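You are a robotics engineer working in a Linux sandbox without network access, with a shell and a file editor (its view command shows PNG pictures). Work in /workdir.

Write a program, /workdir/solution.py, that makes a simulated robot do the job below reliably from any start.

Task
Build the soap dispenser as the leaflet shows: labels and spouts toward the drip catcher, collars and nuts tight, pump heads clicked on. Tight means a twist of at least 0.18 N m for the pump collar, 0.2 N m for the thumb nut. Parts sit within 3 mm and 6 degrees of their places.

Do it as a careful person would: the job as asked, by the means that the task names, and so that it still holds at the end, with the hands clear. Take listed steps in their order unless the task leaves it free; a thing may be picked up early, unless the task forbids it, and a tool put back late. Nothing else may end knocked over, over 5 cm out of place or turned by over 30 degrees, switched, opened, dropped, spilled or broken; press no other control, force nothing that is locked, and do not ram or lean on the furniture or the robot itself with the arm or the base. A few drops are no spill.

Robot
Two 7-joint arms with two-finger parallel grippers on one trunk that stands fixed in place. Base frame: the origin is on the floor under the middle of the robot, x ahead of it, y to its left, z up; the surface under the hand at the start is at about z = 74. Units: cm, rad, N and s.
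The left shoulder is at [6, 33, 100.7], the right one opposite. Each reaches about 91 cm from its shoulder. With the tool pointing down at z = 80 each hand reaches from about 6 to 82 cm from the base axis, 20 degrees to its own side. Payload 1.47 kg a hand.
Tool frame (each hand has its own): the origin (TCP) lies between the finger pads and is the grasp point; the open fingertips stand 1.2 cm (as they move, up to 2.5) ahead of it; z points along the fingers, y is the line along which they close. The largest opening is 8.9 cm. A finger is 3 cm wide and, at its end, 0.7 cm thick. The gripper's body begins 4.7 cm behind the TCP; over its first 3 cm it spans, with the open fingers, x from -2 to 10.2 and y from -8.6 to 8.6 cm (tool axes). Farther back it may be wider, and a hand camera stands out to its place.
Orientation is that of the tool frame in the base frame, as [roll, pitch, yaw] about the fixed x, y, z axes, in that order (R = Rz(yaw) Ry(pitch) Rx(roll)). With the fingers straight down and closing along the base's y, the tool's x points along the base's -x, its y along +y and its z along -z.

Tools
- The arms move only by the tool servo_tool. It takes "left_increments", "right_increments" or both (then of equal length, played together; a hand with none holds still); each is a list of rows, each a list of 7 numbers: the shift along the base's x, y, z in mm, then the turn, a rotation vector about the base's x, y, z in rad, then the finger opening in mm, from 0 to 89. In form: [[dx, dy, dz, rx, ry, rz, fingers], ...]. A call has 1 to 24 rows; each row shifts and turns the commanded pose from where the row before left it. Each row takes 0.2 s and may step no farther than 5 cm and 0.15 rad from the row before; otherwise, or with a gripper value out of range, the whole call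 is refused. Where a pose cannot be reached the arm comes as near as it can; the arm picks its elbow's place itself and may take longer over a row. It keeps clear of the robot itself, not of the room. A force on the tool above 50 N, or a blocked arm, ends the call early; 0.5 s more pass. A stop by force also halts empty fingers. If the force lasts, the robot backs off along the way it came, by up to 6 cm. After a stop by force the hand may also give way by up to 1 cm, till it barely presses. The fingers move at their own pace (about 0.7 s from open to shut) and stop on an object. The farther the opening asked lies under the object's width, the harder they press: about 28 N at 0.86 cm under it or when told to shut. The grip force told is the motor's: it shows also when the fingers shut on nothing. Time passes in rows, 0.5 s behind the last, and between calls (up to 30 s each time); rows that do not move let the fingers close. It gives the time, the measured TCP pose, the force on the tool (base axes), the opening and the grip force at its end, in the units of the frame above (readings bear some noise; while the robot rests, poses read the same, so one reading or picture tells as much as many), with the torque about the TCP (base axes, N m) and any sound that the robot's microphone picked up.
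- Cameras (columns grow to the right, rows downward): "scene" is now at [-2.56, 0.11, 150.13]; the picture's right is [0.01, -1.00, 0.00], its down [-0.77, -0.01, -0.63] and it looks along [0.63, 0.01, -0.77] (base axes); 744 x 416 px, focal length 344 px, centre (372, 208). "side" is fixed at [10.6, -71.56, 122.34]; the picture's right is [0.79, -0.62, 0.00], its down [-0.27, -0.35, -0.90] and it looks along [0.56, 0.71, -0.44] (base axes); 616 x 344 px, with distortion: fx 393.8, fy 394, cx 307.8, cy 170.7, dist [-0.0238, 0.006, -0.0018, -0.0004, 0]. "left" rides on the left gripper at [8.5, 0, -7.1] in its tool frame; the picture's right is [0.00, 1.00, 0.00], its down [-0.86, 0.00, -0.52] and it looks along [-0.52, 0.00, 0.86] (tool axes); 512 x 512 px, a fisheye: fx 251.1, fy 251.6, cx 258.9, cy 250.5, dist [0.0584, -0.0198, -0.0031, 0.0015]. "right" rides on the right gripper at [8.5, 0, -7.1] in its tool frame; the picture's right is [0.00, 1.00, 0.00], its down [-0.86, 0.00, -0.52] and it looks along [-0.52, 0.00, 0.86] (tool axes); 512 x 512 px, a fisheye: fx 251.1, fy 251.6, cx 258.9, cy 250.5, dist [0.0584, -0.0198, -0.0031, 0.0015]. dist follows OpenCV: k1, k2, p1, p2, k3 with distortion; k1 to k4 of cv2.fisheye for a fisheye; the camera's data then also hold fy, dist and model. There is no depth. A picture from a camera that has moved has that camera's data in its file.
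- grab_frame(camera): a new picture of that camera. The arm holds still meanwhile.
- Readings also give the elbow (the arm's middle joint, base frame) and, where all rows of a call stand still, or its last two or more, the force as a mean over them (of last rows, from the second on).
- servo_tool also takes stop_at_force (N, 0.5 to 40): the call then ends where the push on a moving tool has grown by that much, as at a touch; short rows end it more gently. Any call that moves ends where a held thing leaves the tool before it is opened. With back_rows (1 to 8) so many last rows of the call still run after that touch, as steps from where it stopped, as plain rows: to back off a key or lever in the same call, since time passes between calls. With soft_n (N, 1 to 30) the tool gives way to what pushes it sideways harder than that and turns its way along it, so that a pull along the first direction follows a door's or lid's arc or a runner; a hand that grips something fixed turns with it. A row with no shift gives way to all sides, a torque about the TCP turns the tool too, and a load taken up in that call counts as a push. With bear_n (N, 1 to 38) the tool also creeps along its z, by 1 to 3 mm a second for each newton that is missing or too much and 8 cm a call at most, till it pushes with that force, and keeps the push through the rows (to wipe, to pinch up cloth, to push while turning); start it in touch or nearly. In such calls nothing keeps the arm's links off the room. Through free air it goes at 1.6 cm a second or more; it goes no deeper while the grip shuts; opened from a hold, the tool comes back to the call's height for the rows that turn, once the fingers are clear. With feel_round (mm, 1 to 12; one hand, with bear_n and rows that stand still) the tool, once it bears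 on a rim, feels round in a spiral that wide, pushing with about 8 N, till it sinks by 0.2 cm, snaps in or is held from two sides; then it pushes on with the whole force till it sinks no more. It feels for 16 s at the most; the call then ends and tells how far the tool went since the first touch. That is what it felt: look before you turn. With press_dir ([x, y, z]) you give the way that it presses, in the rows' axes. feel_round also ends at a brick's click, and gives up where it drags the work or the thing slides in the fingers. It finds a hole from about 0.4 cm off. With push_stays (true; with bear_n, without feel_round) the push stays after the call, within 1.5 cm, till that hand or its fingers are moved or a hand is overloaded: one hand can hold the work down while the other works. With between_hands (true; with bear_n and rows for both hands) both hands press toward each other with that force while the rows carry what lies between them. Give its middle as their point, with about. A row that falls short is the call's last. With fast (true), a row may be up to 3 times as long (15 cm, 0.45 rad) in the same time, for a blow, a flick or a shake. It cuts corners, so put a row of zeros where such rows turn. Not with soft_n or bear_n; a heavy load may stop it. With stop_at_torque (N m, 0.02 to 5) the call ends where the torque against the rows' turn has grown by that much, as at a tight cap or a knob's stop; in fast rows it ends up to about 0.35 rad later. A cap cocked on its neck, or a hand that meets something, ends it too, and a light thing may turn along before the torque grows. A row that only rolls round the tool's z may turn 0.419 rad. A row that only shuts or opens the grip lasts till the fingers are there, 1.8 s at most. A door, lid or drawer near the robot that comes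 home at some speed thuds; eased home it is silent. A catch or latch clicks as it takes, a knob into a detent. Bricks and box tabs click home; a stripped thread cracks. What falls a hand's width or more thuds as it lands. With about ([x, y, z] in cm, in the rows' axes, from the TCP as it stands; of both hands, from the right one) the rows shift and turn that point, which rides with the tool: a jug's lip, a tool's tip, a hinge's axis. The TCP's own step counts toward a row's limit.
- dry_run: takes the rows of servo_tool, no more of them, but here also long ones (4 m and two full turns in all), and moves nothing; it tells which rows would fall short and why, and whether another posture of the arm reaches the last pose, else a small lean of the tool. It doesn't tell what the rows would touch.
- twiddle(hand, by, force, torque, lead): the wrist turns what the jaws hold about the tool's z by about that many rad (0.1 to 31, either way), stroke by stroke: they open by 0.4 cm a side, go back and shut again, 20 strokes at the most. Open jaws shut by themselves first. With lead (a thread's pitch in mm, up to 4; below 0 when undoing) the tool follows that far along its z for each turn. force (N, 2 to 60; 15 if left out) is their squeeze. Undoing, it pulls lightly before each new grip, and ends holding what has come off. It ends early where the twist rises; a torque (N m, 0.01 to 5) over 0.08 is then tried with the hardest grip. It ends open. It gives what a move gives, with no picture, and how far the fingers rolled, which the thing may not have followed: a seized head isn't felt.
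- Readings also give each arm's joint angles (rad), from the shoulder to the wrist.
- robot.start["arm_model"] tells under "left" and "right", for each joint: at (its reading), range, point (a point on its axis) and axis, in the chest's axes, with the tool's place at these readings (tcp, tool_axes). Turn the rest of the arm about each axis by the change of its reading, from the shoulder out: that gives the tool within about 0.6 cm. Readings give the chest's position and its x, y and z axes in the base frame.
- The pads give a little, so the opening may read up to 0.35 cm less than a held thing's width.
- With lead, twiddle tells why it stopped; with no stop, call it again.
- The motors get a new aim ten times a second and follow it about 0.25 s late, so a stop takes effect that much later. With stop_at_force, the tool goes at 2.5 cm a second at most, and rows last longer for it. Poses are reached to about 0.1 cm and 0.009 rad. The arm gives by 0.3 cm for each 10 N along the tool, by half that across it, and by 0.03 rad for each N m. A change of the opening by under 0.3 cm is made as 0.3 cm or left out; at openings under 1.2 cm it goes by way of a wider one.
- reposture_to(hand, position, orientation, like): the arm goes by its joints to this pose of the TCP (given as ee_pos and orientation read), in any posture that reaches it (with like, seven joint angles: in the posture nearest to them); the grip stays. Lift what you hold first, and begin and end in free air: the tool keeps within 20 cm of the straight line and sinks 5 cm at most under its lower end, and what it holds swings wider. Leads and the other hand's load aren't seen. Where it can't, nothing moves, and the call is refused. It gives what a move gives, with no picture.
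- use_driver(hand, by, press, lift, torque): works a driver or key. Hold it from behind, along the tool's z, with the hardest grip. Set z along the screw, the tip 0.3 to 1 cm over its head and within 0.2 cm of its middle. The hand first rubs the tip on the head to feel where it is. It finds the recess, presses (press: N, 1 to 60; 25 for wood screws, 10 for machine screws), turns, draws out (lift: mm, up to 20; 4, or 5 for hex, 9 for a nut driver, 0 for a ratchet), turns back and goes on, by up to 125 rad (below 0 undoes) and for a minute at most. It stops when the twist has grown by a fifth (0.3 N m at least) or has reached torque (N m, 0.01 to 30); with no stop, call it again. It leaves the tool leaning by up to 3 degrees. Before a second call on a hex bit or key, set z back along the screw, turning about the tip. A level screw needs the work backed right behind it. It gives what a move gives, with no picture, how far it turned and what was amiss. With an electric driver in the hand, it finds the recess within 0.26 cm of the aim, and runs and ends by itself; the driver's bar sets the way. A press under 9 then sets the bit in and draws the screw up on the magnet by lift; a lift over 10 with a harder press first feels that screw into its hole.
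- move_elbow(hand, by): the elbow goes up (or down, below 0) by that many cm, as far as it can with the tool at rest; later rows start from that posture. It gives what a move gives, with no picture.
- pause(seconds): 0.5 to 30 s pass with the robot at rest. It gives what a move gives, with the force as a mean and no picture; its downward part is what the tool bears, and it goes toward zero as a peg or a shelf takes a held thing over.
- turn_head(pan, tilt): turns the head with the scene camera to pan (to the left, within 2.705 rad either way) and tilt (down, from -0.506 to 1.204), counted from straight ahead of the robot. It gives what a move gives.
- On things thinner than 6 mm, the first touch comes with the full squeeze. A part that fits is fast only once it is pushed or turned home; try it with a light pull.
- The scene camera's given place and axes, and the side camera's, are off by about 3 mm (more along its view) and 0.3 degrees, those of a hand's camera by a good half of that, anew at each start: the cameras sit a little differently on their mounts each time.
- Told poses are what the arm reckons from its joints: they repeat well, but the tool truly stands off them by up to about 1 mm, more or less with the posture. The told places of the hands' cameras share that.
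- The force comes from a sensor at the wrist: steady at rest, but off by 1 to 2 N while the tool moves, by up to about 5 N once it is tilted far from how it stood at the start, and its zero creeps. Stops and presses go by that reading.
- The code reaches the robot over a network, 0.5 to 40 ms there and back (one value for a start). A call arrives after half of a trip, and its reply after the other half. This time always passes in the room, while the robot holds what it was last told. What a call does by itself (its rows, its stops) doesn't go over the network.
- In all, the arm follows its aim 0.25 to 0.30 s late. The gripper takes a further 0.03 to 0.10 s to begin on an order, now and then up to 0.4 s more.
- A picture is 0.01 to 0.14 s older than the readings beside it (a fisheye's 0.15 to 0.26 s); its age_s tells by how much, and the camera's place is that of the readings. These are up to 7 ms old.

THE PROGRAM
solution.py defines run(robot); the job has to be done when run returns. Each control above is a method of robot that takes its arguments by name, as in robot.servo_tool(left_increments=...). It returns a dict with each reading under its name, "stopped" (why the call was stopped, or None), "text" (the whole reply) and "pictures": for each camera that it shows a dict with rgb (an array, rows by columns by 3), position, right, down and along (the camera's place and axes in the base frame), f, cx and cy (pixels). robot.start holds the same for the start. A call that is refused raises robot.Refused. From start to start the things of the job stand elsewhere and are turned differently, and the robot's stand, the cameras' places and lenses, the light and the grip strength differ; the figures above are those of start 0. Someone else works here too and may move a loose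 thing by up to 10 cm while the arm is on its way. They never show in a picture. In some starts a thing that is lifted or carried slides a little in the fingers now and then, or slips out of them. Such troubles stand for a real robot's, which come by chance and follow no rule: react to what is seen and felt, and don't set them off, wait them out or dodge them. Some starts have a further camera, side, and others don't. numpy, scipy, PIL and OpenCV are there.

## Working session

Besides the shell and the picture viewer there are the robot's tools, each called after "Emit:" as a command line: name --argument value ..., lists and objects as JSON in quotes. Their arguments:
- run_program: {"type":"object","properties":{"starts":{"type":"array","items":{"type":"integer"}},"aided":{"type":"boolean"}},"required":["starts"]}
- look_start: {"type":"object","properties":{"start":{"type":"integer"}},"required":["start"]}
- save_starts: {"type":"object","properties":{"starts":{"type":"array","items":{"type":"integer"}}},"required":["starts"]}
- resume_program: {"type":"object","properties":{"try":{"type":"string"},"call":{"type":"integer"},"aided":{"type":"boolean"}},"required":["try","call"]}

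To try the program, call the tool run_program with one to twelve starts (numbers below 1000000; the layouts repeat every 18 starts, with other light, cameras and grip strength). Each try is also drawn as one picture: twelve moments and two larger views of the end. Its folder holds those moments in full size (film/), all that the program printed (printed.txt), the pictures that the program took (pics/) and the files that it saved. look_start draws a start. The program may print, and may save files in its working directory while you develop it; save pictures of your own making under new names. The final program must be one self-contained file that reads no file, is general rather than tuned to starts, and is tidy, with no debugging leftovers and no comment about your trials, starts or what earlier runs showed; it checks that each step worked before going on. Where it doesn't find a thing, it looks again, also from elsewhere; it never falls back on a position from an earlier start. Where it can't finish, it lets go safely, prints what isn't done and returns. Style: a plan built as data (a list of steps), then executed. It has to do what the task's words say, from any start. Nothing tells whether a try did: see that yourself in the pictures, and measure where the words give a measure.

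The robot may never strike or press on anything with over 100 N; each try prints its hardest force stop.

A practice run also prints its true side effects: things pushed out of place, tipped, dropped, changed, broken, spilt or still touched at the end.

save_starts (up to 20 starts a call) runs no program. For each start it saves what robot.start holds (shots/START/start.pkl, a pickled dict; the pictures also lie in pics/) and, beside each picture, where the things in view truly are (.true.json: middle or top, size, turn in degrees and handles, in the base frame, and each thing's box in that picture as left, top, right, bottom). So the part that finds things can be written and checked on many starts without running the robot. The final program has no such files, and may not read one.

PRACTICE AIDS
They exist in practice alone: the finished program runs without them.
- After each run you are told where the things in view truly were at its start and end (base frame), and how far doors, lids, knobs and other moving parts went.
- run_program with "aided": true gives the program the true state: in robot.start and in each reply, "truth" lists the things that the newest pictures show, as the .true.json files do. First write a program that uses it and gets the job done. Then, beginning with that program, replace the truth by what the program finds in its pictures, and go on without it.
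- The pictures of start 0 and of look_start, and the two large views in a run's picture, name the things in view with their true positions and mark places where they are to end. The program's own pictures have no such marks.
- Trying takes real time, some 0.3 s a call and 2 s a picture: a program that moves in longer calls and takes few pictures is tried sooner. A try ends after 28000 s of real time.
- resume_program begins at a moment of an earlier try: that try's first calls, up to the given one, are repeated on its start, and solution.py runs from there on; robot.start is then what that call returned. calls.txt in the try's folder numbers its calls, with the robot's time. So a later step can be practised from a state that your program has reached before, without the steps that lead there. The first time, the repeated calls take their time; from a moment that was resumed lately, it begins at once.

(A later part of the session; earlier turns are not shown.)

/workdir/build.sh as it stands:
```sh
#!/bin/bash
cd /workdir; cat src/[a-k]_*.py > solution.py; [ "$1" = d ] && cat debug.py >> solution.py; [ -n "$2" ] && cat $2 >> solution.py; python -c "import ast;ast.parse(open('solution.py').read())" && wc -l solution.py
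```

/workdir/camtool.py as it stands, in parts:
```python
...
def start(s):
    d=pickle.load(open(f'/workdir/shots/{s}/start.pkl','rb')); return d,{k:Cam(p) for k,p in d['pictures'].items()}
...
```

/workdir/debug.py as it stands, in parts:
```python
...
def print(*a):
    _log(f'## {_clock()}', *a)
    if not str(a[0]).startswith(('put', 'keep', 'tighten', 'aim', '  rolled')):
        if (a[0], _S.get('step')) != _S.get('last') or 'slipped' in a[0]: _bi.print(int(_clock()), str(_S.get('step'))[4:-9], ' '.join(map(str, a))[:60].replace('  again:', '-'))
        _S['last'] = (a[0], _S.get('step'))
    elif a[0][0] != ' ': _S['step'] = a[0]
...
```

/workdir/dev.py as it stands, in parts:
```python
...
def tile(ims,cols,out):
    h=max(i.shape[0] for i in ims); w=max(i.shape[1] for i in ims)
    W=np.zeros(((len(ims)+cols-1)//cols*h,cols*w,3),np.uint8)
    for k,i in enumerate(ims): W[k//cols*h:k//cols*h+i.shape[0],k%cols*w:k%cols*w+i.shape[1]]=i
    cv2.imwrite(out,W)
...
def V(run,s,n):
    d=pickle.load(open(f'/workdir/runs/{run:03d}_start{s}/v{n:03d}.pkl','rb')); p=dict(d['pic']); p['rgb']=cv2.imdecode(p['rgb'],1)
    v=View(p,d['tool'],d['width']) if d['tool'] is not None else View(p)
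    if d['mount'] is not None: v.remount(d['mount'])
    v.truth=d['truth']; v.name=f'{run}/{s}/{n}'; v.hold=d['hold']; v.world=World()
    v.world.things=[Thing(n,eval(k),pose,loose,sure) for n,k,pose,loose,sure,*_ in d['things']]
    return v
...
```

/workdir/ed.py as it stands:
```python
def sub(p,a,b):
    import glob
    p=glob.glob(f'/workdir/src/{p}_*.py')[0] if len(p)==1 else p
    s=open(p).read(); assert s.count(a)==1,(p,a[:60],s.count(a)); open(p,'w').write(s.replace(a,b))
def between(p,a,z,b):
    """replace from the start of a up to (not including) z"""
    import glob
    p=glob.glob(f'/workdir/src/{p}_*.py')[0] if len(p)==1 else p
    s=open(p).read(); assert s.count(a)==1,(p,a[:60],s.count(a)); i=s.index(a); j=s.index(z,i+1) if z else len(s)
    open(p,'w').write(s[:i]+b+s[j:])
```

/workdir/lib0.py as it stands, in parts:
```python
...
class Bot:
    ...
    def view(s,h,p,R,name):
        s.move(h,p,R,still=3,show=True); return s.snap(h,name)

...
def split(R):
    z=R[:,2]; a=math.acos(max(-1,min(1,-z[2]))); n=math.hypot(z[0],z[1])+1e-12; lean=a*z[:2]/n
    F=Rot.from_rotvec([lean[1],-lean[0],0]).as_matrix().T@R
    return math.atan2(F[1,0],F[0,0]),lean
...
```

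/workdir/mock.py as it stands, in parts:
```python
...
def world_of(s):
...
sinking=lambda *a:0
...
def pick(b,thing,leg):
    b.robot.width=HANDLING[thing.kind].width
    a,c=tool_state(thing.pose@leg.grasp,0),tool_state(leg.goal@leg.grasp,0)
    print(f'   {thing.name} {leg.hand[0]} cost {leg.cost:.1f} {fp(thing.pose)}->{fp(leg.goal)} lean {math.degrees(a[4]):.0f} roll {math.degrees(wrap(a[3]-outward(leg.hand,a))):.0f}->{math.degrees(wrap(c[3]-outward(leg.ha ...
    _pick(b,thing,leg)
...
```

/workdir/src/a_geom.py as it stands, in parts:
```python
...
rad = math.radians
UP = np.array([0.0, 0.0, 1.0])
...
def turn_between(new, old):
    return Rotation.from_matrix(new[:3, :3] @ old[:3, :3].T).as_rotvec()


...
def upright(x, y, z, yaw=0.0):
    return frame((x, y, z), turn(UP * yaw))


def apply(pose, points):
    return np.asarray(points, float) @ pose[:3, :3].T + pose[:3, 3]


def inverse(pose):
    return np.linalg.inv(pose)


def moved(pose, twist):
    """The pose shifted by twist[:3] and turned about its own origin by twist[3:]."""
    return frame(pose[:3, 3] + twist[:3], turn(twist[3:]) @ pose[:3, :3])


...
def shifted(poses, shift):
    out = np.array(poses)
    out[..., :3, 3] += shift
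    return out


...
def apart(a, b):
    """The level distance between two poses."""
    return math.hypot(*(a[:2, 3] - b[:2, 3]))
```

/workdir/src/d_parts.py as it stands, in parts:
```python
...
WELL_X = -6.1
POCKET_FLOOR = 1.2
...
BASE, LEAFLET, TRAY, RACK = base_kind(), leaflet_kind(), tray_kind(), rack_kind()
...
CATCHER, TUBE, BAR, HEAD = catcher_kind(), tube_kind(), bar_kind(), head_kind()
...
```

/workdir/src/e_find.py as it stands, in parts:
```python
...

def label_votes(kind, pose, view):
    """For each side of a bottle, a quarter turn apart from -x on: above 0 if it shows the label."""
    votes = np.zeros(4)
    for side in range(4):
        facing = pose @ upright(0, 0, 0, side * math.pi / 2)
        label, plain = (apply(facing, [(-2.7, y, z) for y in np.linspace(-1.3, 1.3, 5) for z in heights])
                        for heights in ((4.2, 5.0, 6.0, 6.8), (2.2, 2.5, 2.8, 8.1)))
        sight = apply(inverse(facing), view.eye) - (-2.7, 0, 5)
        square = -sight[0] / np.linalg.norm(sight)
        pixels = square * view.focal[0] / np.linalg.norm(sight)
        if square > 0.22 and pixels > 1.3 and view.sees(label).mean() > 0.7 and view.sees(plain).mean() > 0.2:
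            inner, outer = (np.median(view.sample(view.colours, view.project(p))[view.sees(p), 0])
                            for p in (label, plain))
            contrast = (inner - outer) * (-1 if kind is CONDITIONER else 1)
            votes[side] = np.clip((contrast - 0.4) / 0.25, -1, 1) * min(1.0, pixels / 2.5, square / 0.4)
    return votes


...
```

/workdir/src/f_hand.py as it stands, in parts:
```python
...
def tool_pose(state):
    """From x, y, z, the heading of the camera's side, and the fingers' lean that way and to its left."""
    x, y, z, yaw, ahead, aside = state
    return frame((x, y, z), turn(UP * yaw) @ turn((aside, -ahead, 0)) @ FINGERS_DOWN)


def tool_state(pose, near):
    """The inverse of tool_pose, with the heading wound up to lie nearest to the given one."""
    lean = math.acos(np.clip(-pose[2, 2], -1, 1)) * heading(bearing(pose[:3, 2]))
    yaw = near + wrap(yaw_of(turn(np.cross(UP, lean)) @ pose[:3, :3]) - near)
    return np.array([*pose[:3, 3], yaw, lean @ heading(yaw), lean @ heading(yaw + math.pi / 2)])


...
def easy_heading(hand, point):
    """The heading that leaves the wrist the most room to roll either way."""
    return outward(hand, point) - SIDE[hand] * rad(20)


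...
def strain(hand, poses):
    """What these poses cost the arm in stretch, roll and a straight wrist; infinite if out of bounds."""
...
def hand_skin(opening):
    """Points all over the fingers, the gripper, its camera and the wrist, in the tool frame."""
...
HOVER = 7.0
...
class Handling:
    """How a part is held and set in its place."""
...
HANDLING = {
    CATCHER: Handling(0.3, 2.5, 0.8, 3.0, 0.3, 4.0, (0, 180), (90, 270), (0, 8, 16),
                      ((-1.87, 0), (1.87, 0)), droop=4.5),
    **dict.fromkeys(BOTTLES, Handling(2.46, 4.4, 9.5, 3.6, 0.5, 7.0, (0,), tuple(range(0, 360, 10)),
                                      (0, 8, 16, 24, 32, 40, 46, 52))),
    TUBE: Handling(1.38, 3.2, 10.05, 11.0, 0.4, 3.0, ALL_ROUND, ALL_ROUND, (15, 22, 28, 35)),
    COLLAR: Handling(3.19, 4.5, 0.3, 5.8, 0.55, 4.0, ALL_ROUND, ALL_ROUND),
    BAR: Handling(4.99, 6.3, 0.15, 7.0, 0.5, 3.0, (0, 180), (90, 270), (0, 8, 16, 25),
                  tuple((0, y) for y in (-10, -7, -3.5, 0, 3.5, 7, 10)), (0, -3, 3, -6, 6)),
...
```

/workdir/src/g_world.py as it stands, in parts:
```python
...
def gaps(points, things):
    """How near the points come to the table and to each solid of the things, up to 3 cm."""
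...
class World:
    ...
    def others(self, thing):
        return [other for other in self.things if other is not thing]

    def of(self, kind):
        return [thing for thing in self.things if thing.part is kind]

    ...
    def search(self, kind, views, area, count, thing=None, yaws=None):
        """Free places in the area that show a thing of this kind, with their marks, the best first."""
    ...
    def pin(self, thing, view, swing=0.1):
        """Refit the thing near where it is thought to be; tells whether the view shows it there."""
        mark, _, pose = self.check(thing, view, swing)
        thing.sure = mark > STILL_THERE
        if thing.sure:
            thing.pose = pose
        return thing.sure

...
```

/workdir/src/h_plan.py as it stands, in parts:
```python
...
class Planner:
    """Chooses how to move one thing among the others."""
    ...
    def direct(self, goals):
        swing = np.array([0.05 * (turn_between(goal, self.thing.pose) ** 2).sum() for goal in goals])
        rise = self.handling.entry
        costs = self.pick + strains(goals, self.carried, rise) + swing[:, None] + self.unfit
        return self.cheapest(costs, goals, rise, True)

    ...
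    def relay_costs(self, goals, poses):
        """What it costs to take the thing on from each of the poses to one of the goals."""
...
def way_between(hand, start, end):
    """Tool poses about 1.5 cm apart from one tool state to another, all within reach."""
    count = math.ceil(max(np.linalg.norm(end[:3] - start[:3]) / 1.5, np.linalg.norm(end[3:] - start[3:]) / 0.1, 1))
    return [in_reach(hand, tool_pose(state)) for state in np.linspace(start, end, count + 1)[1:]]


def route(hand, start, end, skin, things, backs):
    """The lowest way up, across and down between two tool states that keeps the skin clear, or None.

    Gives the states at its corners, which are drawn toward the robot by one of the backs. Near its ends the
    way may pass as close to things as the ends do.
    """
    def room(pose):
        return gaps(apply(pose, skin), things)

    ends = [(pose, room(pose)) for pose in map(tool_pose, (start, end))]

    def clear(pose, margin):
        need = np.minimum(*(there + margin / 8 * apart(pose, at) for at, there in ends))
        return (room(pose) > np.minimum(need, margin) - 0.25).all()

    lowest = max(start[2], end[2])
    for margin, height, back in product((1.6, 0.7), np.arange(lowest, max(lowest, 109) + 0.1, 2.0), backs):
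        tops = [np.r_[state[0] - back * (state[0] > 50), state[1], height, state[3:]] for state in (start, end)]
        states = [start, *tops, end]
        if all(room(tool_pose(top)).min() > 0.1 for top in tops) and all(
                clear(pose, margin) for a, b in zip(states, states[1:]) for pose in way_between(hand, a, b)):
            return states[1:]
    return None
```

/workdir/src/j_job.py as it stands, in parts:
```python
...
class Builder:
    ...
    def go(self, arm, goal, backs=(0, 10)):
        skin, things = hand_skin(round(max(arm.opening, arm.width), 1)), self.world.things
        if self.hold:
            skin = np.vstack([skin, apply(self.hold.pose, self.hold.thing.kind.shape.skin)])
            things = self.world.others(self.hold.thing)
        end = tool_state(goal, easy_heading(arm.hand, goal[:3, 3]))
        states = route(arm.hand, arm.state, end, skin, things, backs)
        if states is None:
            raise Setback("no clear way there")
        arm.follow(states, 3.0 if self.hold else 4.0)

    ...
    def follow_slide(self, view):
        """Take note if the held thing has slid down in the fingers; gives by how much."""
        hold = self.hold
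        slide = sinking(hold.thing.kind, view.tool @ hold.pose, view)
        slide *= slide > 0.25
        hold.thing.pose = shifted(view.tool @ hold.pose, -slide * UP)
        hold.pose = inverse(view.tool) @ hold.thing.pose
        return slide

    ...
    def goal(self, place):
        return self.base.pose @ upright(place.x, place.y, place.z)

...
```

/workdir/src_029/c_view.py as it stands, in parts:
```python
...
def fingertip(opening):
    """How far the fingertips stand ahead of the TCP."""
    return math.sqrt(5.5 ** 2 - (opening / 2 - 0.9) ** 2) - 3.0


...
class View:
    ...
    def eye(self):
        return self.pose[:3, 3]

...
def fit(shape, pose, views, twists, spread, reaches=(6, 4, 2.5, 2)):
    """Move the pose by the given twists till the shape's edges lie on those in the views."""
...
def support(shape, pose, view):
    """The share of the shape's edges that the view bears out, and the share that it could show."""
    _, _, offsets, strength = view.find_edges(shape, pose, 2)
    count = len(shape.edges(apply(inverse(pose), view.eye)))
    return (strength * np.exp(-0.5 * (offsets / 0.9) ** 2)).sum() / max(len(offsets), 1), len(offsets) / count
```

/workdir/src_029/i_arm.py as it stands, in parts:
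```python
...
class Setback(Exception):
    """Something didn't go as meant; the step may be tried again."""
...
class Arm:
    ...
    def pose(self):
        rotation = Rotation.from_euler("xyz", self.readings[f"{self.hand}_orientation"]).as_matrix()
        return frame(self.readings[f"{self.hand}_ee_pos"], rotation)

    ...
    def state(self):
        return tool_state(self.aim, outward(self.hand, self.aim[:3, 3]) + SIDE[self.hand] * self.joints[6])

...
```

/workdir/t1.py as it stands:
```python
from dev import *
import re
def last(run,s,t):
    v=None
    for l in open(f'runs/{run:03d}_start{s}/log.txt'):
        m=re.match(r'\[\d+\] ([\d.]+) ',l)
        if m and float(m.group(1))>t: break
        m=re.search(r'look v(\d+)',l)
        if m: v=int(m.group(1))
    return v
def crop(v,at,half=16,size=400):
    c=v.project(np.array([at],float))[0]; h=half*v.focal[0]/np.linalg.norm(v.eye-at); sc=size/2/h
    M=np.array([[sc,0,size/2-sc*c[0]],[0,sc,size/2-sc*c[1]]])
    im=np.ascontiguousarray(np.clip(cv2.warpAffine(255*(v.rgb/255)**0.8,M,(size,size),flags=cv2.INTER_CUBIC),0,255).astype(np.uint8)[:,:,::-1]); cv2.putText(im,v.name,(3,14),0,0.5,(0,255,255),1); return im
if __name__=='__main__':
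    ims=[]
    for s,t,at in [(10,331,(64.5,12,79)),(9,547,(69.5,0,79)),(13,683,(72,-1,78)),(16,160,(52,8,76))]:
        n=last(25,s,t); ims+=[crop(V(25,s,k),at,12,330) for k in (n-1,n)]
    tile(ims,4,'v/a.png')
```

```bash
cd /workdir && cat > t7.py <<'E'
from t1 import *
ims=[]
for n in (82,83,84):
    v=V(32,12,n); ims.append(cv2.resize(v.rgb[:,:,::-1].astype(np.uint8),(440,440)))
tile(ims,3,'v/a.png')
E
python t7.py 2>&1 | tail -3 | cut -c1-200; sed -n '/^def robust_step/,$p' src/c_view.py
```

```text
def robust_step(slopes, offsets, strength, reach, state, spread):
    """The change of state that best explains the edge offsets, with a prior of this spread."""
    step = np.zeros(len(state))
    for width in np.geomspace(reach, max(0.4, reach / 5), 8):
        weight = 0.4 * strength / (1 + ((offsets - slopes @ step) / width) ** 2) ** 2
        step = np.linalg.solve((slopes.T * weight) @ slopes + np.diag(spread ** -2.0),
                               (slopes.T * weight) @ offsets - state / spread ** 2)
    return step


def fit(shape, pose, views, twists, spread, reaches=(6, 4, 2.5, 2)):
    """Move the pose by the given twists till the shape's edges lie on those in the views."""
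    state, spread = np.zeros(len(twists)), np.array(spread, float)
    for reach in reaches:
        now = moved(pose, state @ twists)
        found = [view.find_edges(shape, now, reach) for view in views]
        slopes = np.vstack([view.drift(*f[:2], twists, now[:3, 3]) for view, f in zip(views, found)])
        offsets, strength = (np.concatenate([f[i] for f in found]) for i in (2, 3))
        state += robust_step(slopes, offsets, strength, reach, state, spread)
    return moved(pose, state @ twists)


def support(shape, pose, view):
    """The share of the shape's edges that the view bears out, and the share that it could show."""
    _, _, offsets, strength = view.find_edges(shape, pose, 2)
    count = len(shape.edges(apply(inverse(pose), view.eye)))
    return (strength * np.exp(-0.5 * (offsets / 0.9) ** 2)).sum() / max(len(offsets), 1), len(offsets) / count
```

View /workdir/v/a.png

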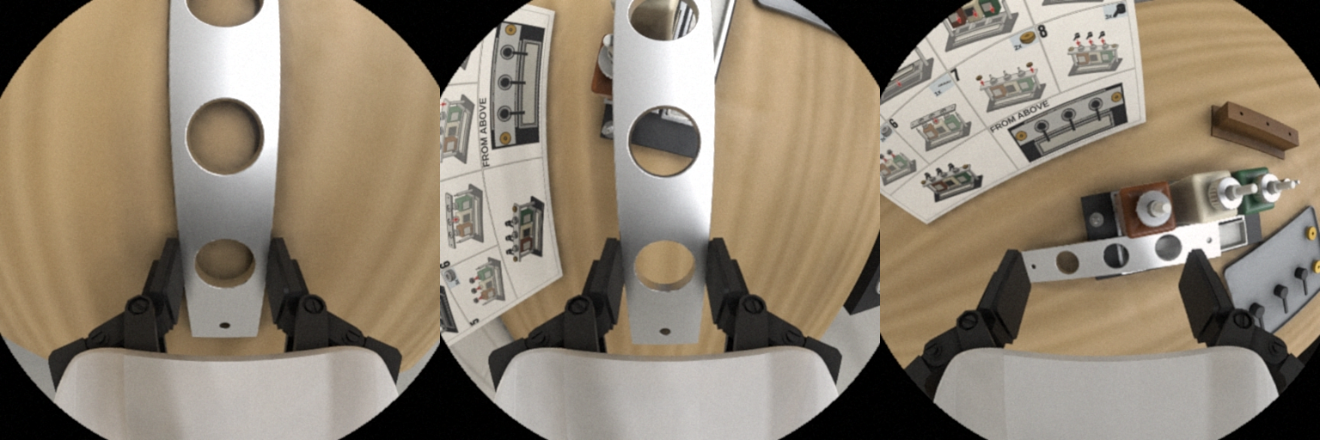

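```bash
cd /workdir && grep -h -B1 "SLID" runs/02[5-9]_start*/log.txt runs/032_start*/log.txt | grep -v '^--' | cut -c1-130 | tail -30; cat > t7.py <<'E'
from t1 import *
def tipping(kind, pose, view):
    axis, pivot = view.tool[:3, 1], apply(view.tool, (0, 0, fingertip(5) - 0.4))
    twists = np.array([[*UP, 0, 0, 0], [*np.cross(UP, axis), 0, 0, 0], [*axis,0,0,0], [*np.cross(axis, pose[:3, 3] - pivot), *axis]])
    tries = [fit(kind.shape, moved(pose, angle * twists[3]), [view], twists, (0.1, 0.1, 0.05, 0.05)) for angle in np.radians(range(-24, 25, 4))]
    return max(tries, key=lambda p: support(kind.shape, p, view)[0])
for run in (29,32):
  for d in sorted(glob.glob(f'runs/{run:03d}_start*')):
    s=int(d.split('start')[1]); L=open(d+'/log.txt').read().split('\n'); looks=[]
    for i,l in enumerate(L):
        m=re.search(r'look v(\d+)',l)
        if m: looks.append(int(m.group(1)))
        m=re.match(r'   pin lock bar True .*?\((\S+),(\S+),(\S+) y(\S+)',l)
        if m: pin=(looks[-1],upright(*map(float,m.groups()[:3]),rad(float(m.group(4)))))
        if l.startswith('   held lock bar'):
            v0=V(run,s,pin[0]); v=V(run,s,looks[-1]); p=v.tool@inverse(v0.tool)@pin[1]; q=tipping(BAR,p,v)
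            print(run,s,f"tip {np.degrees(turn_between(q,p)@v.tool[:3,1]):.1f} d {(q-p)[:3,3].round(2)} m {support(BAR.shape,p,v)[0]:.2f}->{support(BAR.shape,q,v)[0]:.2f}",l.split('TRUE')[1])
E
python t7.py 2>&1 | tail -30 | cut -c1-200
```

```text
   sinking CATCHER 0.38
   held drip catcher SLID (58.97,1.04,77.83 y0.2 t0.0) TRUE [58.9, 1.0] z[77.8, 79.5] y0.0 t2
   sinking CATCHER 0.45
   held drip catcher SLID (58.91,1.09,77.75 y-0.1 t0.2) TRUE [58.9, 1.0] z[77.8, 79.5] y-180.0 t2
   sinking FALLEN[BODY_WASH] 0.40
   held body wash SLID (42.57,-10.37,80.63 y30.2 t0.2) TRUE [43.0, -10.1] z[80.5, 86.2] y30.0 t89
   sinking BODY_WASH 0.51
   held body wash SLID (69.96,-6.96,75.29 y-0.0 t0.1) TRUE [69.9, -6.9] z[75.2, 86.2] y0.0 t0
   sinking BODY_WASH 0.40
   held body wash SLID (63.89,-10.54,78.40 y0.0 t0.2) TRUE [63.8, -10.6] z[78.3, 89.4] y0.0 t1
   sinking SHAMPOO 0.63
   held shampoo SLID (65.09,6.89,78.13 y0.3 t0.1) TRUE [65.1, 6.8] z[78.2, 89.2] y1.0 t0
   sinking BODY_WASH 0.36
   held body wash SLID (63.15,-8.17,78.46 y-0.2 t0.1) TRUE [63.2, -8.2] z[78.8, 89.8] y-1.0 t0
29 1 tip -0.4 d [-0.01 -0.02  0.12] m 0.59->0.77  [48.5, 15.4] z[78.0, 78.9] y-30.0 t0
29 1 tip -0.0 d [0.   0.   0.09] m 0.53->0.78  [65.0, -13.1] z[91.5, 92.5] y0.0 t0
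29 10 tip 0.3 d [-0.04 -0.05  0.06] m 0.70->0.78  [65.0, 8.1] z[91.5, 92.5] y0.0 t0
29 12 tip -0.3 d [ 0.02 -0.03  0.01] m 0.66->0.75  [70.0, 3.0] z[91.5, 92.5] y-180.0 t0
29 13 tip 0.2 d [-0.02  0.01  0.07] m 0.62->0.80  [65.1, 8.3] z[91.6, 92.5] y0.0 t0
29 13 tip 0.8 d [-0.02 -0.01  0.05] m 0.46->0.53  [65.0, 5.1] z[85.2, 86.2] y0.0 t0
29 15 tip 0.4 d [-0.01 -0.01  0.16] m 0.36->0.74  [64.9, -3.0] z[91.6, 92.5] y0.0 t0
29 16 tip -0.1 d [-0.02 -0.01  0.04] m 0.63->0.70  [41.6, 20.6] z[78.0, 78.9] y-30.0 t0
29 16 tip 0.1 d [ 0.02 -0.05  0.04] m 0.55->0.78  [64.9, 2.0] z[91.5, 92.5] y0.0 t0
29 17 tip -0.2 d [-0.   -0.05  0.02] m 0.60->0.73  [69.9, 3.1] z[91.6, 92.5] y0.0 t0
29 2 tip 0.3 d [ 0.03 -0.03  0.12] m 0.47->0.80  [64.9, 3.1] z[91.6, 92.5] y0.0 t0
29 3 tip 0.3 d [ 0.01 -0.05  0.01] m 0.62->0.75  [65.1, 8.1] z[91.5, 92.4] y0.0 t0
29 7 tip 0.3 d [0.01 0.04 0.12] m 0.41->0.71  [69.9, -1.9] z[91.4, 92.4] y0.0 t0
29 9 tip -0.3 d [ 0.01 -0.01 -0.01] m 0.66->0.72  [70.0, 3.1] z[91.5, 92.6] y0.0 t0
32 102 tip -0.3 d [ 0.   -0.01  0.06] m 0.52->0.71  [69.9, 3.1] z[91.5, 92.4] y-180.0 t0
32 103 tip 0.3 d [ 0.01 -0.06  0.13] m 0.53->0.73  [64.9, 8.0] z[91.5, 92.5] y0.0 t0
32 104 tip -0.6 d [ 0.01 -0.05  0.1 ] m 0.55->0.72  [64.9, 2.9] z[91.5, 92.5] y0.0 t180
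32 105 tip -0.1 d [0.   0.   0.13] m 0.38->0.79  [65.0, -3.0] z[91.6, 92.5] y0.0 t0
32 106 tip -0.1 d [-0.02  0.01 -0.02] m 0.65->0.73  [41.5, 20.5] z[78.0, 78.9] y-30.0 t0
32 106 tip 0.3 d [-0.01 -0.07  0.06] m 0.51->0.80  [65.0, 2.0] z[91.5, 92.4] y0.0 t0
32 107 tip -0.2 d [-0.01 -0.01 -0.02] m 0.73->0.75  [70.1, 2.9] z[91.5, 92.5] y0.0 t0
32 108 tip -0.3 d [0.01 0.03 0.07] m 0.45->0.75  [69.9, 3.1] z[91.6, 92.5] y0.0 t0
32 109 tip -0.4 d [-0.01 -0.03 -0.04] m 0.62->0.69  [65.0, -13.0] z[91.5, 92.5] y0.0 t0
32 110 tip 0.3 d [-0.   -0.02  0.1 ] m 0.52->0.70  [65.0, 3.1] z[91.5, 92.5] y0.0 t0
32 111 tip 0.4 d [-0.03 -0.02  0.08] m 0.64->0.76  [65.0, 8.1] z[91.5, 92.5] y0.0 t0
32 12 tip -4.9 d [ 0.    0.32 -0.56] m 0.17->0.65  [70.5, 4.4] z[89.6, 93.2] y-178.0 t5
32 13 tip 0.3 d [-0.   -0.02  0.08] m 0.64->0.76  [65.1, 8.1] z[91.5, 92.5] y0.0 t0
```

```bash
cd /workdir && python - <<'E'
from ed import *
sub('e','''def label_votes(''','''def tipping(kind, pose, view):
    """The pose of a long thing in the view's hand, tipped about the line of the grip if the view shows it so."""
    axis, pivot = view.tool[:3, 1], apply(view.tool, (0, 0, fingertip(HANDLING[kind].width) - 0.4))
    twists = np.vstack([np.eye(6)[:3], [*np.cross(axis, pose[:3, 3] - pivot), *axis]])
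    tries = [fit(kind.shape, moved(pose, angle * twists[3]), [view], twists, (0.1, 0.1, 0.1, 0.05))
             for angle in np.radians(range(-24, 25, 4))]
    best = max(tries, key=lambda p: support(kind.shape, p, view)[0])
    shows = support(kind.shape, best, view)[0] > max(0.45, support(kind.shape, pose, view)[0] + 0.1)
    return best if shows and abs(turn_between(best, pose) @ axis) > rad(1.2) else pose


def label_votes(''')
sub('j','''        """Take note if the held thing has slid down in the fingers; gives by how much."""
        hold = self.hold
        slide = sinking(hold.thing.kind, view.tool @ hold.pose, view)
        slide *= slide > 0.25
        hold.thing.pose = shifted(view.tool @ hold.pose, -slide * UP)
''','''        """Take note if the held thing has tipped or slid down in the fingers; gives by how much it slid."""
        hold, kind, pose = self.hold, self.hold.thing.kind, view.tool @ self.hold.pose
        if kind is BAR:
            pose = tipping(kind, pose, view)
        slide = sinking(kind, pose, view)
        slide *= slide > 0.25
        hold.thing.pose = shifted(pose, -slide * UP)
''')
sub('j','''        skin, things = hand_skin(round(max(arm.opening, arm.width), 1)), self.world.things
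        if self.hold:
            skin = np.vstack([skin, apply(self.hold.pose, self.hold.thing.kind.shape.skin)])
            things = self.world.others(self.hold.thing)
        end = tool_state(goal, easy_heading(arm.hand, goal[:3, 3]))
        states = route(arm.hand, arm.state, end, skin, things, backs)
''','''        skin, load, things = hand_skin(round(max(arm.opening, arm.width), 1)), None, self.world.things
        if self.hold:
            load, things = apply(self.hold.pose, self.hold.thing.kind.shape.skin), self.world.others(self.hold.thing)
            skin = np.vstack([skin, load])
        end = tool_state(goal, easy_heading(arm.hand, goal[:3, 3]))
        way = partial(route, arm.hand, arm.state, end, skin, things, backs)
        states = way(load) or self.hold and way(None)
''')
sub('j','''        if states is None:
            raise Setback("no clear way there")''','''        if not states:
            raise Setback("no clear way there")''')
between('h','def route(',None,'''def slipped(pose, load):
    """Where the points of a load would be if it slid a little in the fingers, or tipped by ten degrees."""
    points = apply(pose, load)
    lever = np.linalg.norm(points[:, :2] - pose[:2, 3], axis=1)
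    return points - np.outer(np.maximum(0.8, lever * math.sin(rad(10))), UP)


def route(hand, start, end, skin, things, backs, load):
    """The lowest way up, across and down between two tool states that keeps the skin clear, or None.

    Gives the states at its corners, which are drawn toward the robot by one of the backs. Near its ends the
    way may pass as close to things as the ends do. A load, if given, has room to slip on the way across.
    """
    def room(pose):
        return gaps(apply(pose, skin), things)

    ends = [(pose, room(pose)) for pose in map(tool_pose, (start, end))]

    def clear(pose, margin):
        need = np.minimum(*(there + margin / 8 * apart(pose, at) for at, there in ends))
        return (room(pose) > np.minimum(need, margin) - 0.25).all()

    lowest = max(start[2], end[2])
    for margin, height, back in product((1.6, 0.7), np.arange(lowest, max(lowest, 109) + 0.1, 2.0), backs):
        tops = [np.r_[state[0] - back * (state[0] > 50), state[1], height, state[3:]] for state in (start, end)]
        states = [start, *tops, end]
        if (all(room(tool_pose(top)).min() > 0.1 for top in tops)
                and (load is None or all(gaps(slipped(pose, load), things).min() > 0
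                                         for pose in way_between(hand, *tops)))
                and all(clear(pose, margin) for a, b in zip(states, states[1:]) for pose in way_between(hand, a, b))):
            return states[1:]
    return None
''')
sub('f','BAR: Handling(4.99, 6.3, 0.15, 7.0,','BAR: Handling(4.99, 6.3, 0.15, 10.5,')
E
./build.sh d; cat mock.py | head -60; grep -n "route\|_wrap" debug.py | cut -c1-150
```

```text
2244 solution.py
"""Kinematic dry run of the planner on the 18 layouts (perception replaced by truth)."""
import glob,pickle,json,sys,time,traceback
exec(''.join(open(f).read() for f in sorted(glob.glob('/workdir/src/[a-k]_*.py'))))
np.set_printoptions(precision=2,suppress=True,linewidth=200)
FIX=pickle.load(open('fixed.pkl','rb')); FIX[13]['leaflet']=upright(82,5,74)
def tpose(t):
    x,y,_=t['centre']; z=t['foot_top_z'][0]; yaw=rad(t['yaw']+90)
    if 'head' in t['name']: x,y=x+2*math.cos(yaw),y+2*math.sin(yaw)
    return upright(x,y,z,yaw)
def layout(s):
    T={}
    for f in glob.glob(f'shots/{s}/pics/*.true.json'):
        for t in json.load(open(f))['things']: T[(t['name'],tuple(t['centre']))]=t
    return list(T.values())
def world_of(s):
    w=World()
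    for n,k in (('base',BASE),('leaflet',LEAFLET),('tray',TRAY)): w.things.append(Thing(n,k,FIX[s][n],False))
    for name,kind,count in STOCK:
        for t in layout(s):
            if name in t['name']: w.things.append(Thing(name,kind,tpose(t),faced=True))
        assert len(w.of(kind))==count,(s,name)
    first,last=max(((a.pose,b.pose) for a in w.of(TUBE) for b in w.of(TUBE)),key=lambda p:apart(*p))
    middle,row=(first+last)[:3,3]/2,(first-last)[:3,3]
    w.things.append(Thing('rack',RACK,upright(*middle[:2],TABLE,bearing(row)+math.pi/2),False))
    return w
class Robot:
    class Refused(Exception): pass
    def __init__(s,n):
        s.start=pickle.load(open(f'shots/{n}/start.pkl','rb')); s.r={k:v for k,v in s.start.items() if k!='pictures'}; s.rows=0; s.calls=0; s.b=None; s.minroom=9
    def servo_tool(s,**k):
        h='left' if 'left_increments' in k else 'right'; rows=k[h+'_increments']; assert 1<=len(rows)<=24
        P=frame(s.r[h+'_ee_pos'],Rotation.from_euler('xyz',s.r[h+'_orientation']).as_matrix()); P=s.b.arms[h].aim
        for r in rows:
            assert np.linalg.norm(r[:3])<=50 and np.linalg.norm(r[3:6])<=0.15 and 0<=r[6]<=89,r
            P=moved(P,np.r_[np.array(r[:3])/10,r[3:6]])
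            if spare_reach(h,P)<0.3: print('   OUT OF REACH',spare_reach(h,P))
            old=s.r[h+'_joint angles'][6]; st=tool_state(P,outward(h,P[:3,3])+SIDE[h]*old)
            j=list(s.r[h+'_joint angles']); j[6]=SIDE[h]*(st[3]-outward(h,P[:3,3])); s.r[h+'_joint angles']=j
            if abs(j[6])>2.85: print('   J7',j[6])
        s.r[h+'_ee_pos']=list(P[:3,3]); s.r[h+'_orientation']=list(Rotation.from_matrix(P[:3,:3]).as_euler('xyz'))
        s.r[h+'_grip_width']=rows[-1][6]/10 if rows[-1][6] else s.width
        s.rows+=len(rows); s.calls+=1
        return {**s.r,'stopped':None,'text':'','heard':'snap'}
    def twiddle(s,**k): return {**s.r,'stopped':'torque','fingers rolled':40}
def fp(p): return f'({p[0,3]:.0f},{p[1,3]:.0f} y{math.degrees(yaw_of(p)):.0f})'
class V:
    def __init__(s,arm): s.tool=arm.pose
Arm.look=lambda a:V(a)
World.pin=lambda w,t,*v:(setattr(t,'sure',True),True)[1]
World.watch=lambda *a:None
World.screened=lambda w,v,*a:v
World.shift_of=lambda *a:np.eye(4)
Builder.confirm=lambda b,t,v:t.pose
Builder.find_label=lambda b,t:(setattr(t,'faced',True),True)[1]
Arm.wound_up=False
def _fs(b,v): b.hold.thing.pose=v.tool@b.hold.pose; return 0
Builder.follow_slide=_fs
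sinking=lambda *a:0
fit=lambda sh,pose,*a:pose
def _lower(a,goal,force,beyond=0): a.glide(goal); return 0.0
46:def _wrap(owner, name, after):
52:_wrap(None, 'examine', lambda o, t, kind, *a: _S.__setitem__('ex', o))
53:_wrap(World, 'pin', lambda o, t, w, th, *v: _log(f'   pin {th.name} {o} m{_S["ex"][0]:.2f} s{_S["ex"][1]:.2f}', _fp(_S['ex'][2]), _true(th)))
54:_wrap(World, 'refind', lambda o, t, w, th, *a: _log(f'   refind {th.name} {o} {_KN[th.kind] if th.kind.standing else ""} {t:.0f}s', _fp(th.pose), _
55:_wrap(World, 'read_label', lambda o, t, w, th, *a: _log(f'   label {th.name} {o}', _fp(th.pose), _true(th)))
56:_wrap(World, 'discover', lambda o, t, w, n, kind, *a, **k: _log(f'   discover {n} {o} {t:.1f}s', *[_fp(x.pose) for x in w.of(kind)]))
57:_wrap(Builder, 'confirm', lambda o, t, b, th, v: _log(f'   confirm {th.name} m{_S["ex"][0]:.2f} s{_S["ex"][1]:.2f}', _fp(th.pose), '->', _fp(o), _t
60:_wrap(Builder, 'confirm', _based)
61:_wrap(Planner, 'toward', lambda o, t, p, g: _log(f'   plan {p.thing.name} {t:.1f}s', o and f'{o.cost:.1f} {o.hand[0]} {o.last} {_fp(o.goal)} {np.de
62:_wrap(None, 'calibrate', lambda o, t, *a: _log('   calibrate', _fp(o[0]), *[(h, m[:3, 3], Rotation.from_matrix(m[:3, :3]).as_rotvec() * 1000) for h
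63:_wrap(None, 'sinking', lambda o, t, kind, *a: _log(f'   sinking {_KN[kind]} {o:.2f}'))
64:_wrap(Builder, 'follow_slide', lambda o, t, b, v: _log('   held', b.hold.thing.name, 'SLID' if o else '', _fp(b.hold.thing.pose), _true(b.hold.thin
65:_wrap(Builder, 'find_label', lambda o, t, b, th: _log(f'   find_label {th.name} {o} {t:.1f}s'))
66:_wrap(Arm, 'lower', lambda o, t, a, g, *r: _log(f'   lower over {o:.2f} goal', g[:3, 3]))
```

```bash
cd /workdir && sed -n '60,200p' mock.py; (OMP_NUM_THREADS=1 python mock.py 0 1 2 3 4 5 6 7 8 > m1.txt 2>&1 & OMP_NUM_THREADS=1 python mock.py 9 10 11 12 13 14 15 16 17 > m2.txt 2>&1; wait); cat m1.txt m2.txt | wc; cat m1.txt m2.txt | head -12 | cut -c1-400
```

```text
def _lower(a,goal,force,beyond=0): a.glide(goal); return 0.0
Arm.lower=_lower
_pick=Builder.pick
def pick(b,thing,leg):
    b.robot.width=HANDLING[thing.kind].width
    a,c=tool_state(thing.pose@leg.grasp,0),tool_state(leg.goal@leg.grasp,0)
    print(f'   {thing.name} {leg.hand[0]} cost {leg.cost:.1f} {fp(thing.pose)}->{fp(leg.goal)} lean {math.degrees(a[4]):.0f} roll {math.degrees(wrap(a[3]-outward(leg.hand,a))):.0f}->{math.degrees(wrap(c[3]-outward(leg.hand,c))):.0f}','' if leg.last else 'ASIDE') if (VERB or leg.cost>4 or not leg.last) else None
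    _pick(b,thing,leg)
Builder.pick=pick
VERB=len(sys.argv)==2
if __name__=='__main__':
  for s in [int(a) for a in sys.argv[1:]]:
    t0=time.process_time(); r=Robot(s); b=Builder(r); r.b=b; b.world=world_of(s); b.base=b.world.of(BASE)[0]; print('== start',s)
    try:
        for arm in b.arms.values():
            b.park(arm)
        for step in make_plan():
            t=time.process_time()
            b.persist(lambda: step.action(b,*step.arguments))
            if time.process_time()-t>8: print('   slow',step.title,round(time.process_time()-t))
        b.stand_clear()
    except Exception as e: print(step.title); traceback.print_exc(limit=-2,file=sys.stdout)
    print('   rows',r.rows,'calls',r.calls,'cpu',round(time.process_time()-t0),flush=True)
    182    1098    7262
== start 0
see that the drip catcher is still seated
Traceback (most recent call last):
  File "<string>", line 747, in examine
  File "<string>", line 452, in support
AttributeError: 'V' object has no attribute 'find_edges'
   rows 506 calls 51 cpu 1
== start 1
see that the drip catcher is still seated
Traceback (most recent call last):
  File "<string>", line 747, in examine
  File "<string>", line 452, in support
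```

```bash
cd /workdir && sed -i 's/^Arm.wound_up=False/Arm.wound_up=False\nBuilder.recheck=lambda *a:True/' mock.py && (OMP_NUM_THREADS=1 python mock.py 0 1 2 3 4 5 6 7 8 > m1.txt 2>&1 & OMP_NUM_THREADS=1 python mock.py 9 10 11 12 13 14 15 16 17 > m2.txt 2>&1; wait); cat m1.txt m2.txt | grep -E "==|bar|REACH|J7|Error|again|rows" | cut -c1-120 | tr '\n' ' ' | sed -e 's/  */ /g' -e 's/==/\n/g'
```

```text
 start 0 rows 1954 calls 204 cpu 5 
 start 1 lock bar r cost 8.1 (77,-3 y-14)->(45,18 y0) lean 25 roll 51->35 ASIDE rows 1970 calls 211 cpu 10 
 start 2 rows 1942 calls 203 cpu 8 
 start 3 J7 -3.1029221257488953 J7 -3.1029221257488953 J7 -3.1029221257488953 J7 -3.1029221257488953 J7 -3.0499257922972345 J7 -2.944115360618264 rows 1967 calls 207 cpu 7 
 start 4 J7 -3.1959551731625266 J7 -3.1959551731625266 J7 -3.1959551731625266 J7 -3.1959551731625266 J7 -3.142843984188225 J7 -3.0366725206619285 J7 -2.9305677414450866 rows 1945 calls 203 cpu 7 
 start 5 rows 1996 calls 206 cpu 6 
 start 6 J7 2.9225729079990166 J7 2.9225729079990166 J7 2.9225729079990166 J7 2.8620452098248657 rows 1933 calls 209 cpu 9 
 start 7 rows 1941 calls 202 cpu 6 
 start 8 rows 2088 calls 217 cpu 11 
 start 9 rows 2002 calls 206 cpu 5 
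 start 10 J7 -2.9092935616673845 J7 -2.9092935616673845 J7 -2.9092935616673845 J7 -2.861159985743599 rows 1983 calls 205 cpu 7 
 start 11 rows 1147 calls 164 cpu 20 
 start 12 rows 2030 calls 211 cpu 10 
 start 13 rows 1945 calls 205 cpu 6 
 start 14 J7 3.1383296229343878 J7 3.1383296229343878 J7 3.1383296229343878 J7 3.073510807203163 J7 2.943877645461354 rows 2162 calls 228 cpu 13 
 start 15 J7 -2.89085097807433 J7 -2.89085097807433 J7 -2.89085097807433 rows 1974 calls 204 cpu 7 
 start 16 J7 -2.8857436280216286 lock bar l cost 5.3 (78,22 y-5)->(60,33 y90) lean -0 roll -86->0 ASIDE rows 2008 calls 213 cpu 8 
 start 17 rows 1948 calls 202 cpu 6 
```

```bash
cd /workdir && sed -n '/== start 11/,/== start 12/p' m2.txt | cut -c1-160 | head -20; python mock.py 4 | grep -B2 -A1 -m1 J7 | cut -c1-150;  python mock.py 14 | grep -B2 -A1 -m1 J7 | cut -c1-150; python - <<'E'
import pickle
s=pickle.load(open('shots/0/start.pkl','rb')); m=s['arm_model']['left']; print(m['joints'][6] if 'joints' in m else m.keys())
E
for s in 0 1 2 3 4 5 6 7 8 9 10 11 12 13 14 15 16 17; do python mock.py $s | grep "lock bar" | tr '\n' ' '; echo; done 2>&1 | cut -c1-200
```

```text
== start 11
   drip catcher l cost 6.8 (53,41 y130)->(55,43 y120) lean 0 roll 33->21 ASIDE
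   drip catcher l cost 6.7 (55,43 y120)->(55,43 y60) lean 0 roll 16->-44 ASIDE
   drip catcher l cost 6.4 (55,43 y60)->(55,43 y60) lean -0 roll -44->-44 ASIDE
   drip catcher l cost 6.4 (55,43 y60)->(55,43 y60) lean -0 roll -44->-44 ASIDE
   drip catcher l cost 6.4 (55,43 y60)->(55,43 y60) lean -0 roll -44->-44 ASIDE
   drip catcher l cost 6.4 (55,43 y60)->(55,43 y60) lean -0 roll -44->-44 ASIDE
   drip catcher l cost 6.4 (55,43 y60)->(55,43 y60) lean -0 roll -44->-44 ASIDE
   drip catcher l cost 6.4 (55,43 y60)->(55,43 y60) lean -0 roll -44->-44 ASIDE
   drip catcher l cost 6.4 (55,43 y60)->(55,43 y60) lean -0 roll -44->-44 ASIDE
   drip catcher l cost 6.4 (55,43 y60)->(55,43 y60) lean -0 roll -44->-44 ASIDE
   drip catcher l cost 6.4 (55,43 y60)->(55,43 y60) lean -0 roll -44->-44 ASIDE
   drip catcher l cost 6.4 (55,43 y60)->(55,43 y60) lean -0 roll -44->-44 ASIDE
   drip catcher l cost 6.4 (55,43 y60)->(55,43 y60) lean -0 roll -44->-44 ASIDE
   drip catcher l cost 6.4 (55,43 y60)->(55,43 y60) lean -0 roll -44->-44 ASIDE
   drip catcher l cost 6.4 (55,43 y60)->(55,43 y60) lean -0 roll -44->-44 ASIDE
   drip catcher l cost 6.4 (55,43 y60)->(55,43 y60) lean -0 roll -44->-44 ASIDE
put the drip catcher in place
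Traceback (most recent call last):
  File "/workdir/mock.py", line 79, in <module>
== start 4
   J7 -3.1959551731625266
   J7 -3.1959551731625266
== start 14
   J7 3.1383296229343878
   J7 3.1383296229343878
dict_keys(['at', 'range', 'point', 'axis', 'slides', 'tcp', 'tool_axes'])
   lock bar l cost 1.8 (59,32 y0)->(70,-0 y0) lean 16 roll -93->-65  
   lock bar r cost 8.1 (77,-3 y-14)->(45,18 y0) lean 25 roll 51->35 ASIDE    lock bar r cost 0.5 (45,18 y0)->(65,-10 y0) lean 0 roll 37->69  
   lock bar l cost 0.7 (58,30 y31)->(65,0 y-0) lean 8 roll -56->-61  
   lock bar l cost 0.7 (58,38 y3)->(65,5 y-0) lean 0 roll -93->-65  
   lock bar l cost 1.5 (50,41 y149)->(65,-5 y-0) lean 8 roll 53->-60  
   lock bar l cost 1.1 (63,42 y-17)->(65,10 y0) lean 0 roll -116->-69  
   lock bar r cost 0.5 (49,-5 y3)->(65,-10 y0) lean -0 roll 60->69  
   lock bar l cost 2.2 (64,26 y2)->(70,-5 y-0) lean 16 roll -91->-67  
   lock bar l cost 1.2 (60,51 y-13)->(65,10 y-0) lean 0 roll -121->-69  
   lock bar l cost 1.8 (62,36 y-2)->(70,0 y0) lean 16 roll -99->-65  
   lock bar l cost 0.8 (64,40 y-4)->(65,5 y-0) lean 0 roll -100->-65  

   lock bar l cost 1.7 (63,39 y-172)->(70,-0 y-180) lean 16 roll -91->-65  
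   lock bar l cost 0.7 (64,36 y-2)->(65,5 y0) lean 0 roll -95->-65  
   lock bar l cost 0.8 (44,38 y108)->(65,0 y-0) lean 8 roll 11->-61  
   lock bar r cost 0.5 (48,21 y-13)->(65,-0 y-0) lean 8 roll 25->61  
   lock bar l cost 5.3 (78,22 y-5)->(60,33 y90) lean -0 roll -86->0 ASIDE    lock bar l cost 0.6 (60,33 y90)->(65,5 y0) lean 0 roll -0->-64  
   lock bar l cost 1.6 (66,31 y18)->(70,0 y0) lean 8 roll -77->-68  
```

```bash
cd /workdir && cat > t8.py <<'E'
import sys; sys.argv=['x']
from mock import *
w=world_of(11); th=w.of(CATCHER)[0]; base=w.of(BASE)[0]; goal=base.pose@upright(WELL_X,0,POCKET_FLOOR); print(base.pose[:3,3])
for pose in (th.pose,upright(55,43,74,rad(120)),upright(55,43,74,rad(60))):
    th.pose=pose; p=Planner(th,w.others(th)); goals=np.array([goal@upright(0,0,0,a) for a in (0,math.pi)])
    leg=p.direct(goals); print('direct',leg and (round(leg.cost,1),leg.hand,np.degrees(tool_state(pose@leg.grasp,0)[3:]).round()), 'relay',p.relay_costs(goals,pose[None]))
    if leg:
        print('  pick',strain(leg.hand,pose@leg.grasp),p.room(pose,leg.grasp,HOVER),'put',strain(leg.hand,leg.goal@leg.grasp),p.room(leg.goal,leg.grasp,3))
    print([round(p.pick_room(i),1) for i in range(len(p.grasps))],p.pick.round(1))
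E
python t8.py 2>&1 | tail -22 | cut -c1-200; diff <(sed -n '/^class Planner/,/^def from_above/p' src_024/h_plan.py) <(sed -n '/^class Planner/,/^def from_above/p' src/h_plan.py) | head -90
```

```text
[65.18 10.   74.  ]
direct None relay [inf]
[np.float64(0.0), np.float64(0.0), np.float64(0.0), np.float64(0.0), np.float64(0.0), np.float64(0.0), np.float64(0.0), np.float64(0.0), np.float64(0.0), np.float64(0.0), np.float64(0.0), np.float64(0

 [[inf inf inf inf inf inf inf inf inf inf inf inf]]]
direct None relay [inf]
[np.float64(0.0), np.float64(0.0), np.float64(0.0), np.float64(0.0), np.float64(0.0), np.float64(0.0), np.float64(0.0), np.float64(0.0), np.float64(0.0), np.float64(0.0), np.float64(0.0), np.float64(0

 [[inf inf inf inf inf inf inf inf inf inf inf inf]]]
direct None relay [inf]
[np.float64(0.0), np.float64(0.0), np.float64(0.0), np.float64(0.0), np.float64(0.0), np.float64(0.0), np.float64(0.0), np.float64(0.0), np.float64(0.0), np.float64(0.0), np.float64(0.0), np.float64(0

 [[inf inf inf inf inf inf inf inf inf inf inf inf]]]
4,5c4,5
<     def __init__(self, thing, others, avoid=None):
<         self.thing, self.others, self.avoid, self.handling = thing, others, avoid, HANDLING[thing.kind]
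---
>     def __init__(self, thing, others, avoid=None, handling=None):
>         self.thing, self.others, self.avoid, self.handling = thing, others, avoid, handling or HANDLING[thing.kind]
7,8c7,9
<         self.carried = np.array([inverse(self.handling.sag(grasp)) @ grasp for grasp in self.grasps])
<         self.unfit = np.where(slanted, np.inf, 0)
---
>         self.carried = np.array([self.handling.roll(grasp) @ inverse(self.handling.sag(grasp)) @ grasp
>                                  for grasp in self.grasps])
>         self.unfit = np.where(slanted & (not self.handling.rough), np.inf, 0)
12c13
<         self.pick_room = cache(lambda grasp: self.room(thing.pose @ self.grasps[grasp], HOVER))
---
>         self.pick_room = cache(lambda grasp: self.room(thing.pose, self.grasps[grasp], HOVER))
14,15c15,16
<     def room(self, tool, rise):
<         return crowding(tool, rise, self.handling.opening, self.others)
---
>     def room(self, pose, grasp, rise):
>         return crowding(pose @ grasp, rise, self.handling.opening, self.others)
26c27
<                 cost, tried = cost + self.room(poses[pose] @ self.carried[grasp], rise), tried + 1
---
>                 cost, tried = cost + self.room(poses[pose], self.carried[grasp], rise), tried + 1
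28c29,30
<                     best = Leg(cost, HANDS[hand], self.grasps[grasp], poses[pose], last)
---
>                     goal = poses[pose] @ self.handling.roll(self.grasps[grasp])
>                     best = Leg(cost, HANDS[hand], self.handling, self.grasps[grasp], goal, last)
55,56c57,58
<     def aside(self, goals=None, standing=False):
<         """A leg to a free spot; with goals, to one from which a second leg reaches them."""
---
>     def aside(self, onward=None, standing=False):
>         """A leg to a free spot. Onward, if given, tells what it costs to go on from each spot."""
60,68c62,78
<         rest = strains(poses, self.carried, HOVER)
<         if goals is not None:
<             put = strains(goals, self.carried, self.handling.entry) + self.dislike + self.unfit
<             onward = np.full(put.shape, np.inf)
<             for index in np.argsort(put, axis=None)[:min(200, np.isfinite(put).sum())]:
<                 at = np.unravel_index(index, put.shape)
<                 onward[at] = put[at] + self.room(goals[at[1]] @ self.carried[at[2]], self.handling.entry)
<             costs = costs + (rest + onward.min(1, keepdims=True, initial=np.inf)).min((0, 2))
<         return self.cheapest(self.pick + rest + costs[:, None] + 2, poses, HOVER, False)
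---
>         costs = costs + (onward(poses) if onward else 0)
>         return self.cheapest(self.pick + strains(poses, self.carried, HOVER) + costs[:, None] + 2, poses, HOVER, False)
> 
>     def relay_costs(self, goals, poses):
>         """What it costs to take the thing on from each of the poses to one of the goals."""
>         put = strains(goals, self.carried, self.handling.entry) + self.dislike + self.unfit
>         onward = np.full(put.shape, np.inf)
>         for index in np.argsort(put, axis=None)[:min(200, np.isfinite(put).sum())]:
>             at = np.unravel_index(index, put.shape)
>             onward[at] = put[at] + self.room(goals[at[1]], self.carried[at[2]], self.handling.entry)
>         return (strains(poses, self.carried, HOVER) + onward.min(1, keepdims=True, initial=np.inf)).min((0, 2))
> 
>     def pick_costs(self, poses):
>         """What it costs to pick the thing up at each of the poses."""
>         costs = strains(poses, self.grasps, HOVER).min(0)
>         return np.array([cost + self.room(pose, self.grasps[grasp], HOVER) if cost < 4 else np.inf
>                          for pose, cost, grasp in zip(poses, costs.min(1), costs.argmin(1))])
71,72c81,90
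<         """The next leg that brings the thing toward its goal, or None. A fallen bottle is stood up first."""
<         if self.handling.turns:
---
>         """The next leg that brings the thing toward its goal, or None.
> 
>         A thing that rests on others goes to the open table first. There a fallen bottle is stood up, and a ring
>         is rolled upright by a quarter turn at a time.
>         """
>         thing = self.thing
>         if thing.kind in ROLLING:
>             roller = Planner(thing, self.others, handling=ROLLING[thing.kind])
>             leg, onward = roller.aside(), roller.pick_costs
>         elif self.handling.turns:
74,75c92,93
<             goals = goals @ inverse(self.thing.kind.attitude)
<             legs = [self.direct(goals)]
---
>             goals = goals @ inverse(thing.kind.attitude)
>             leg, onward = self.direct(goals), partial(self.relay_costs, goals)
77,80c95,104
<             goals, legs = self.free_spots(standing=True)[0], [self.aside(standing=True)]
<         if not legs[0] or legs[0].cost > (9 if self.thing.kind.standing else 6):
<             legs.append(self.aside(goals))
```

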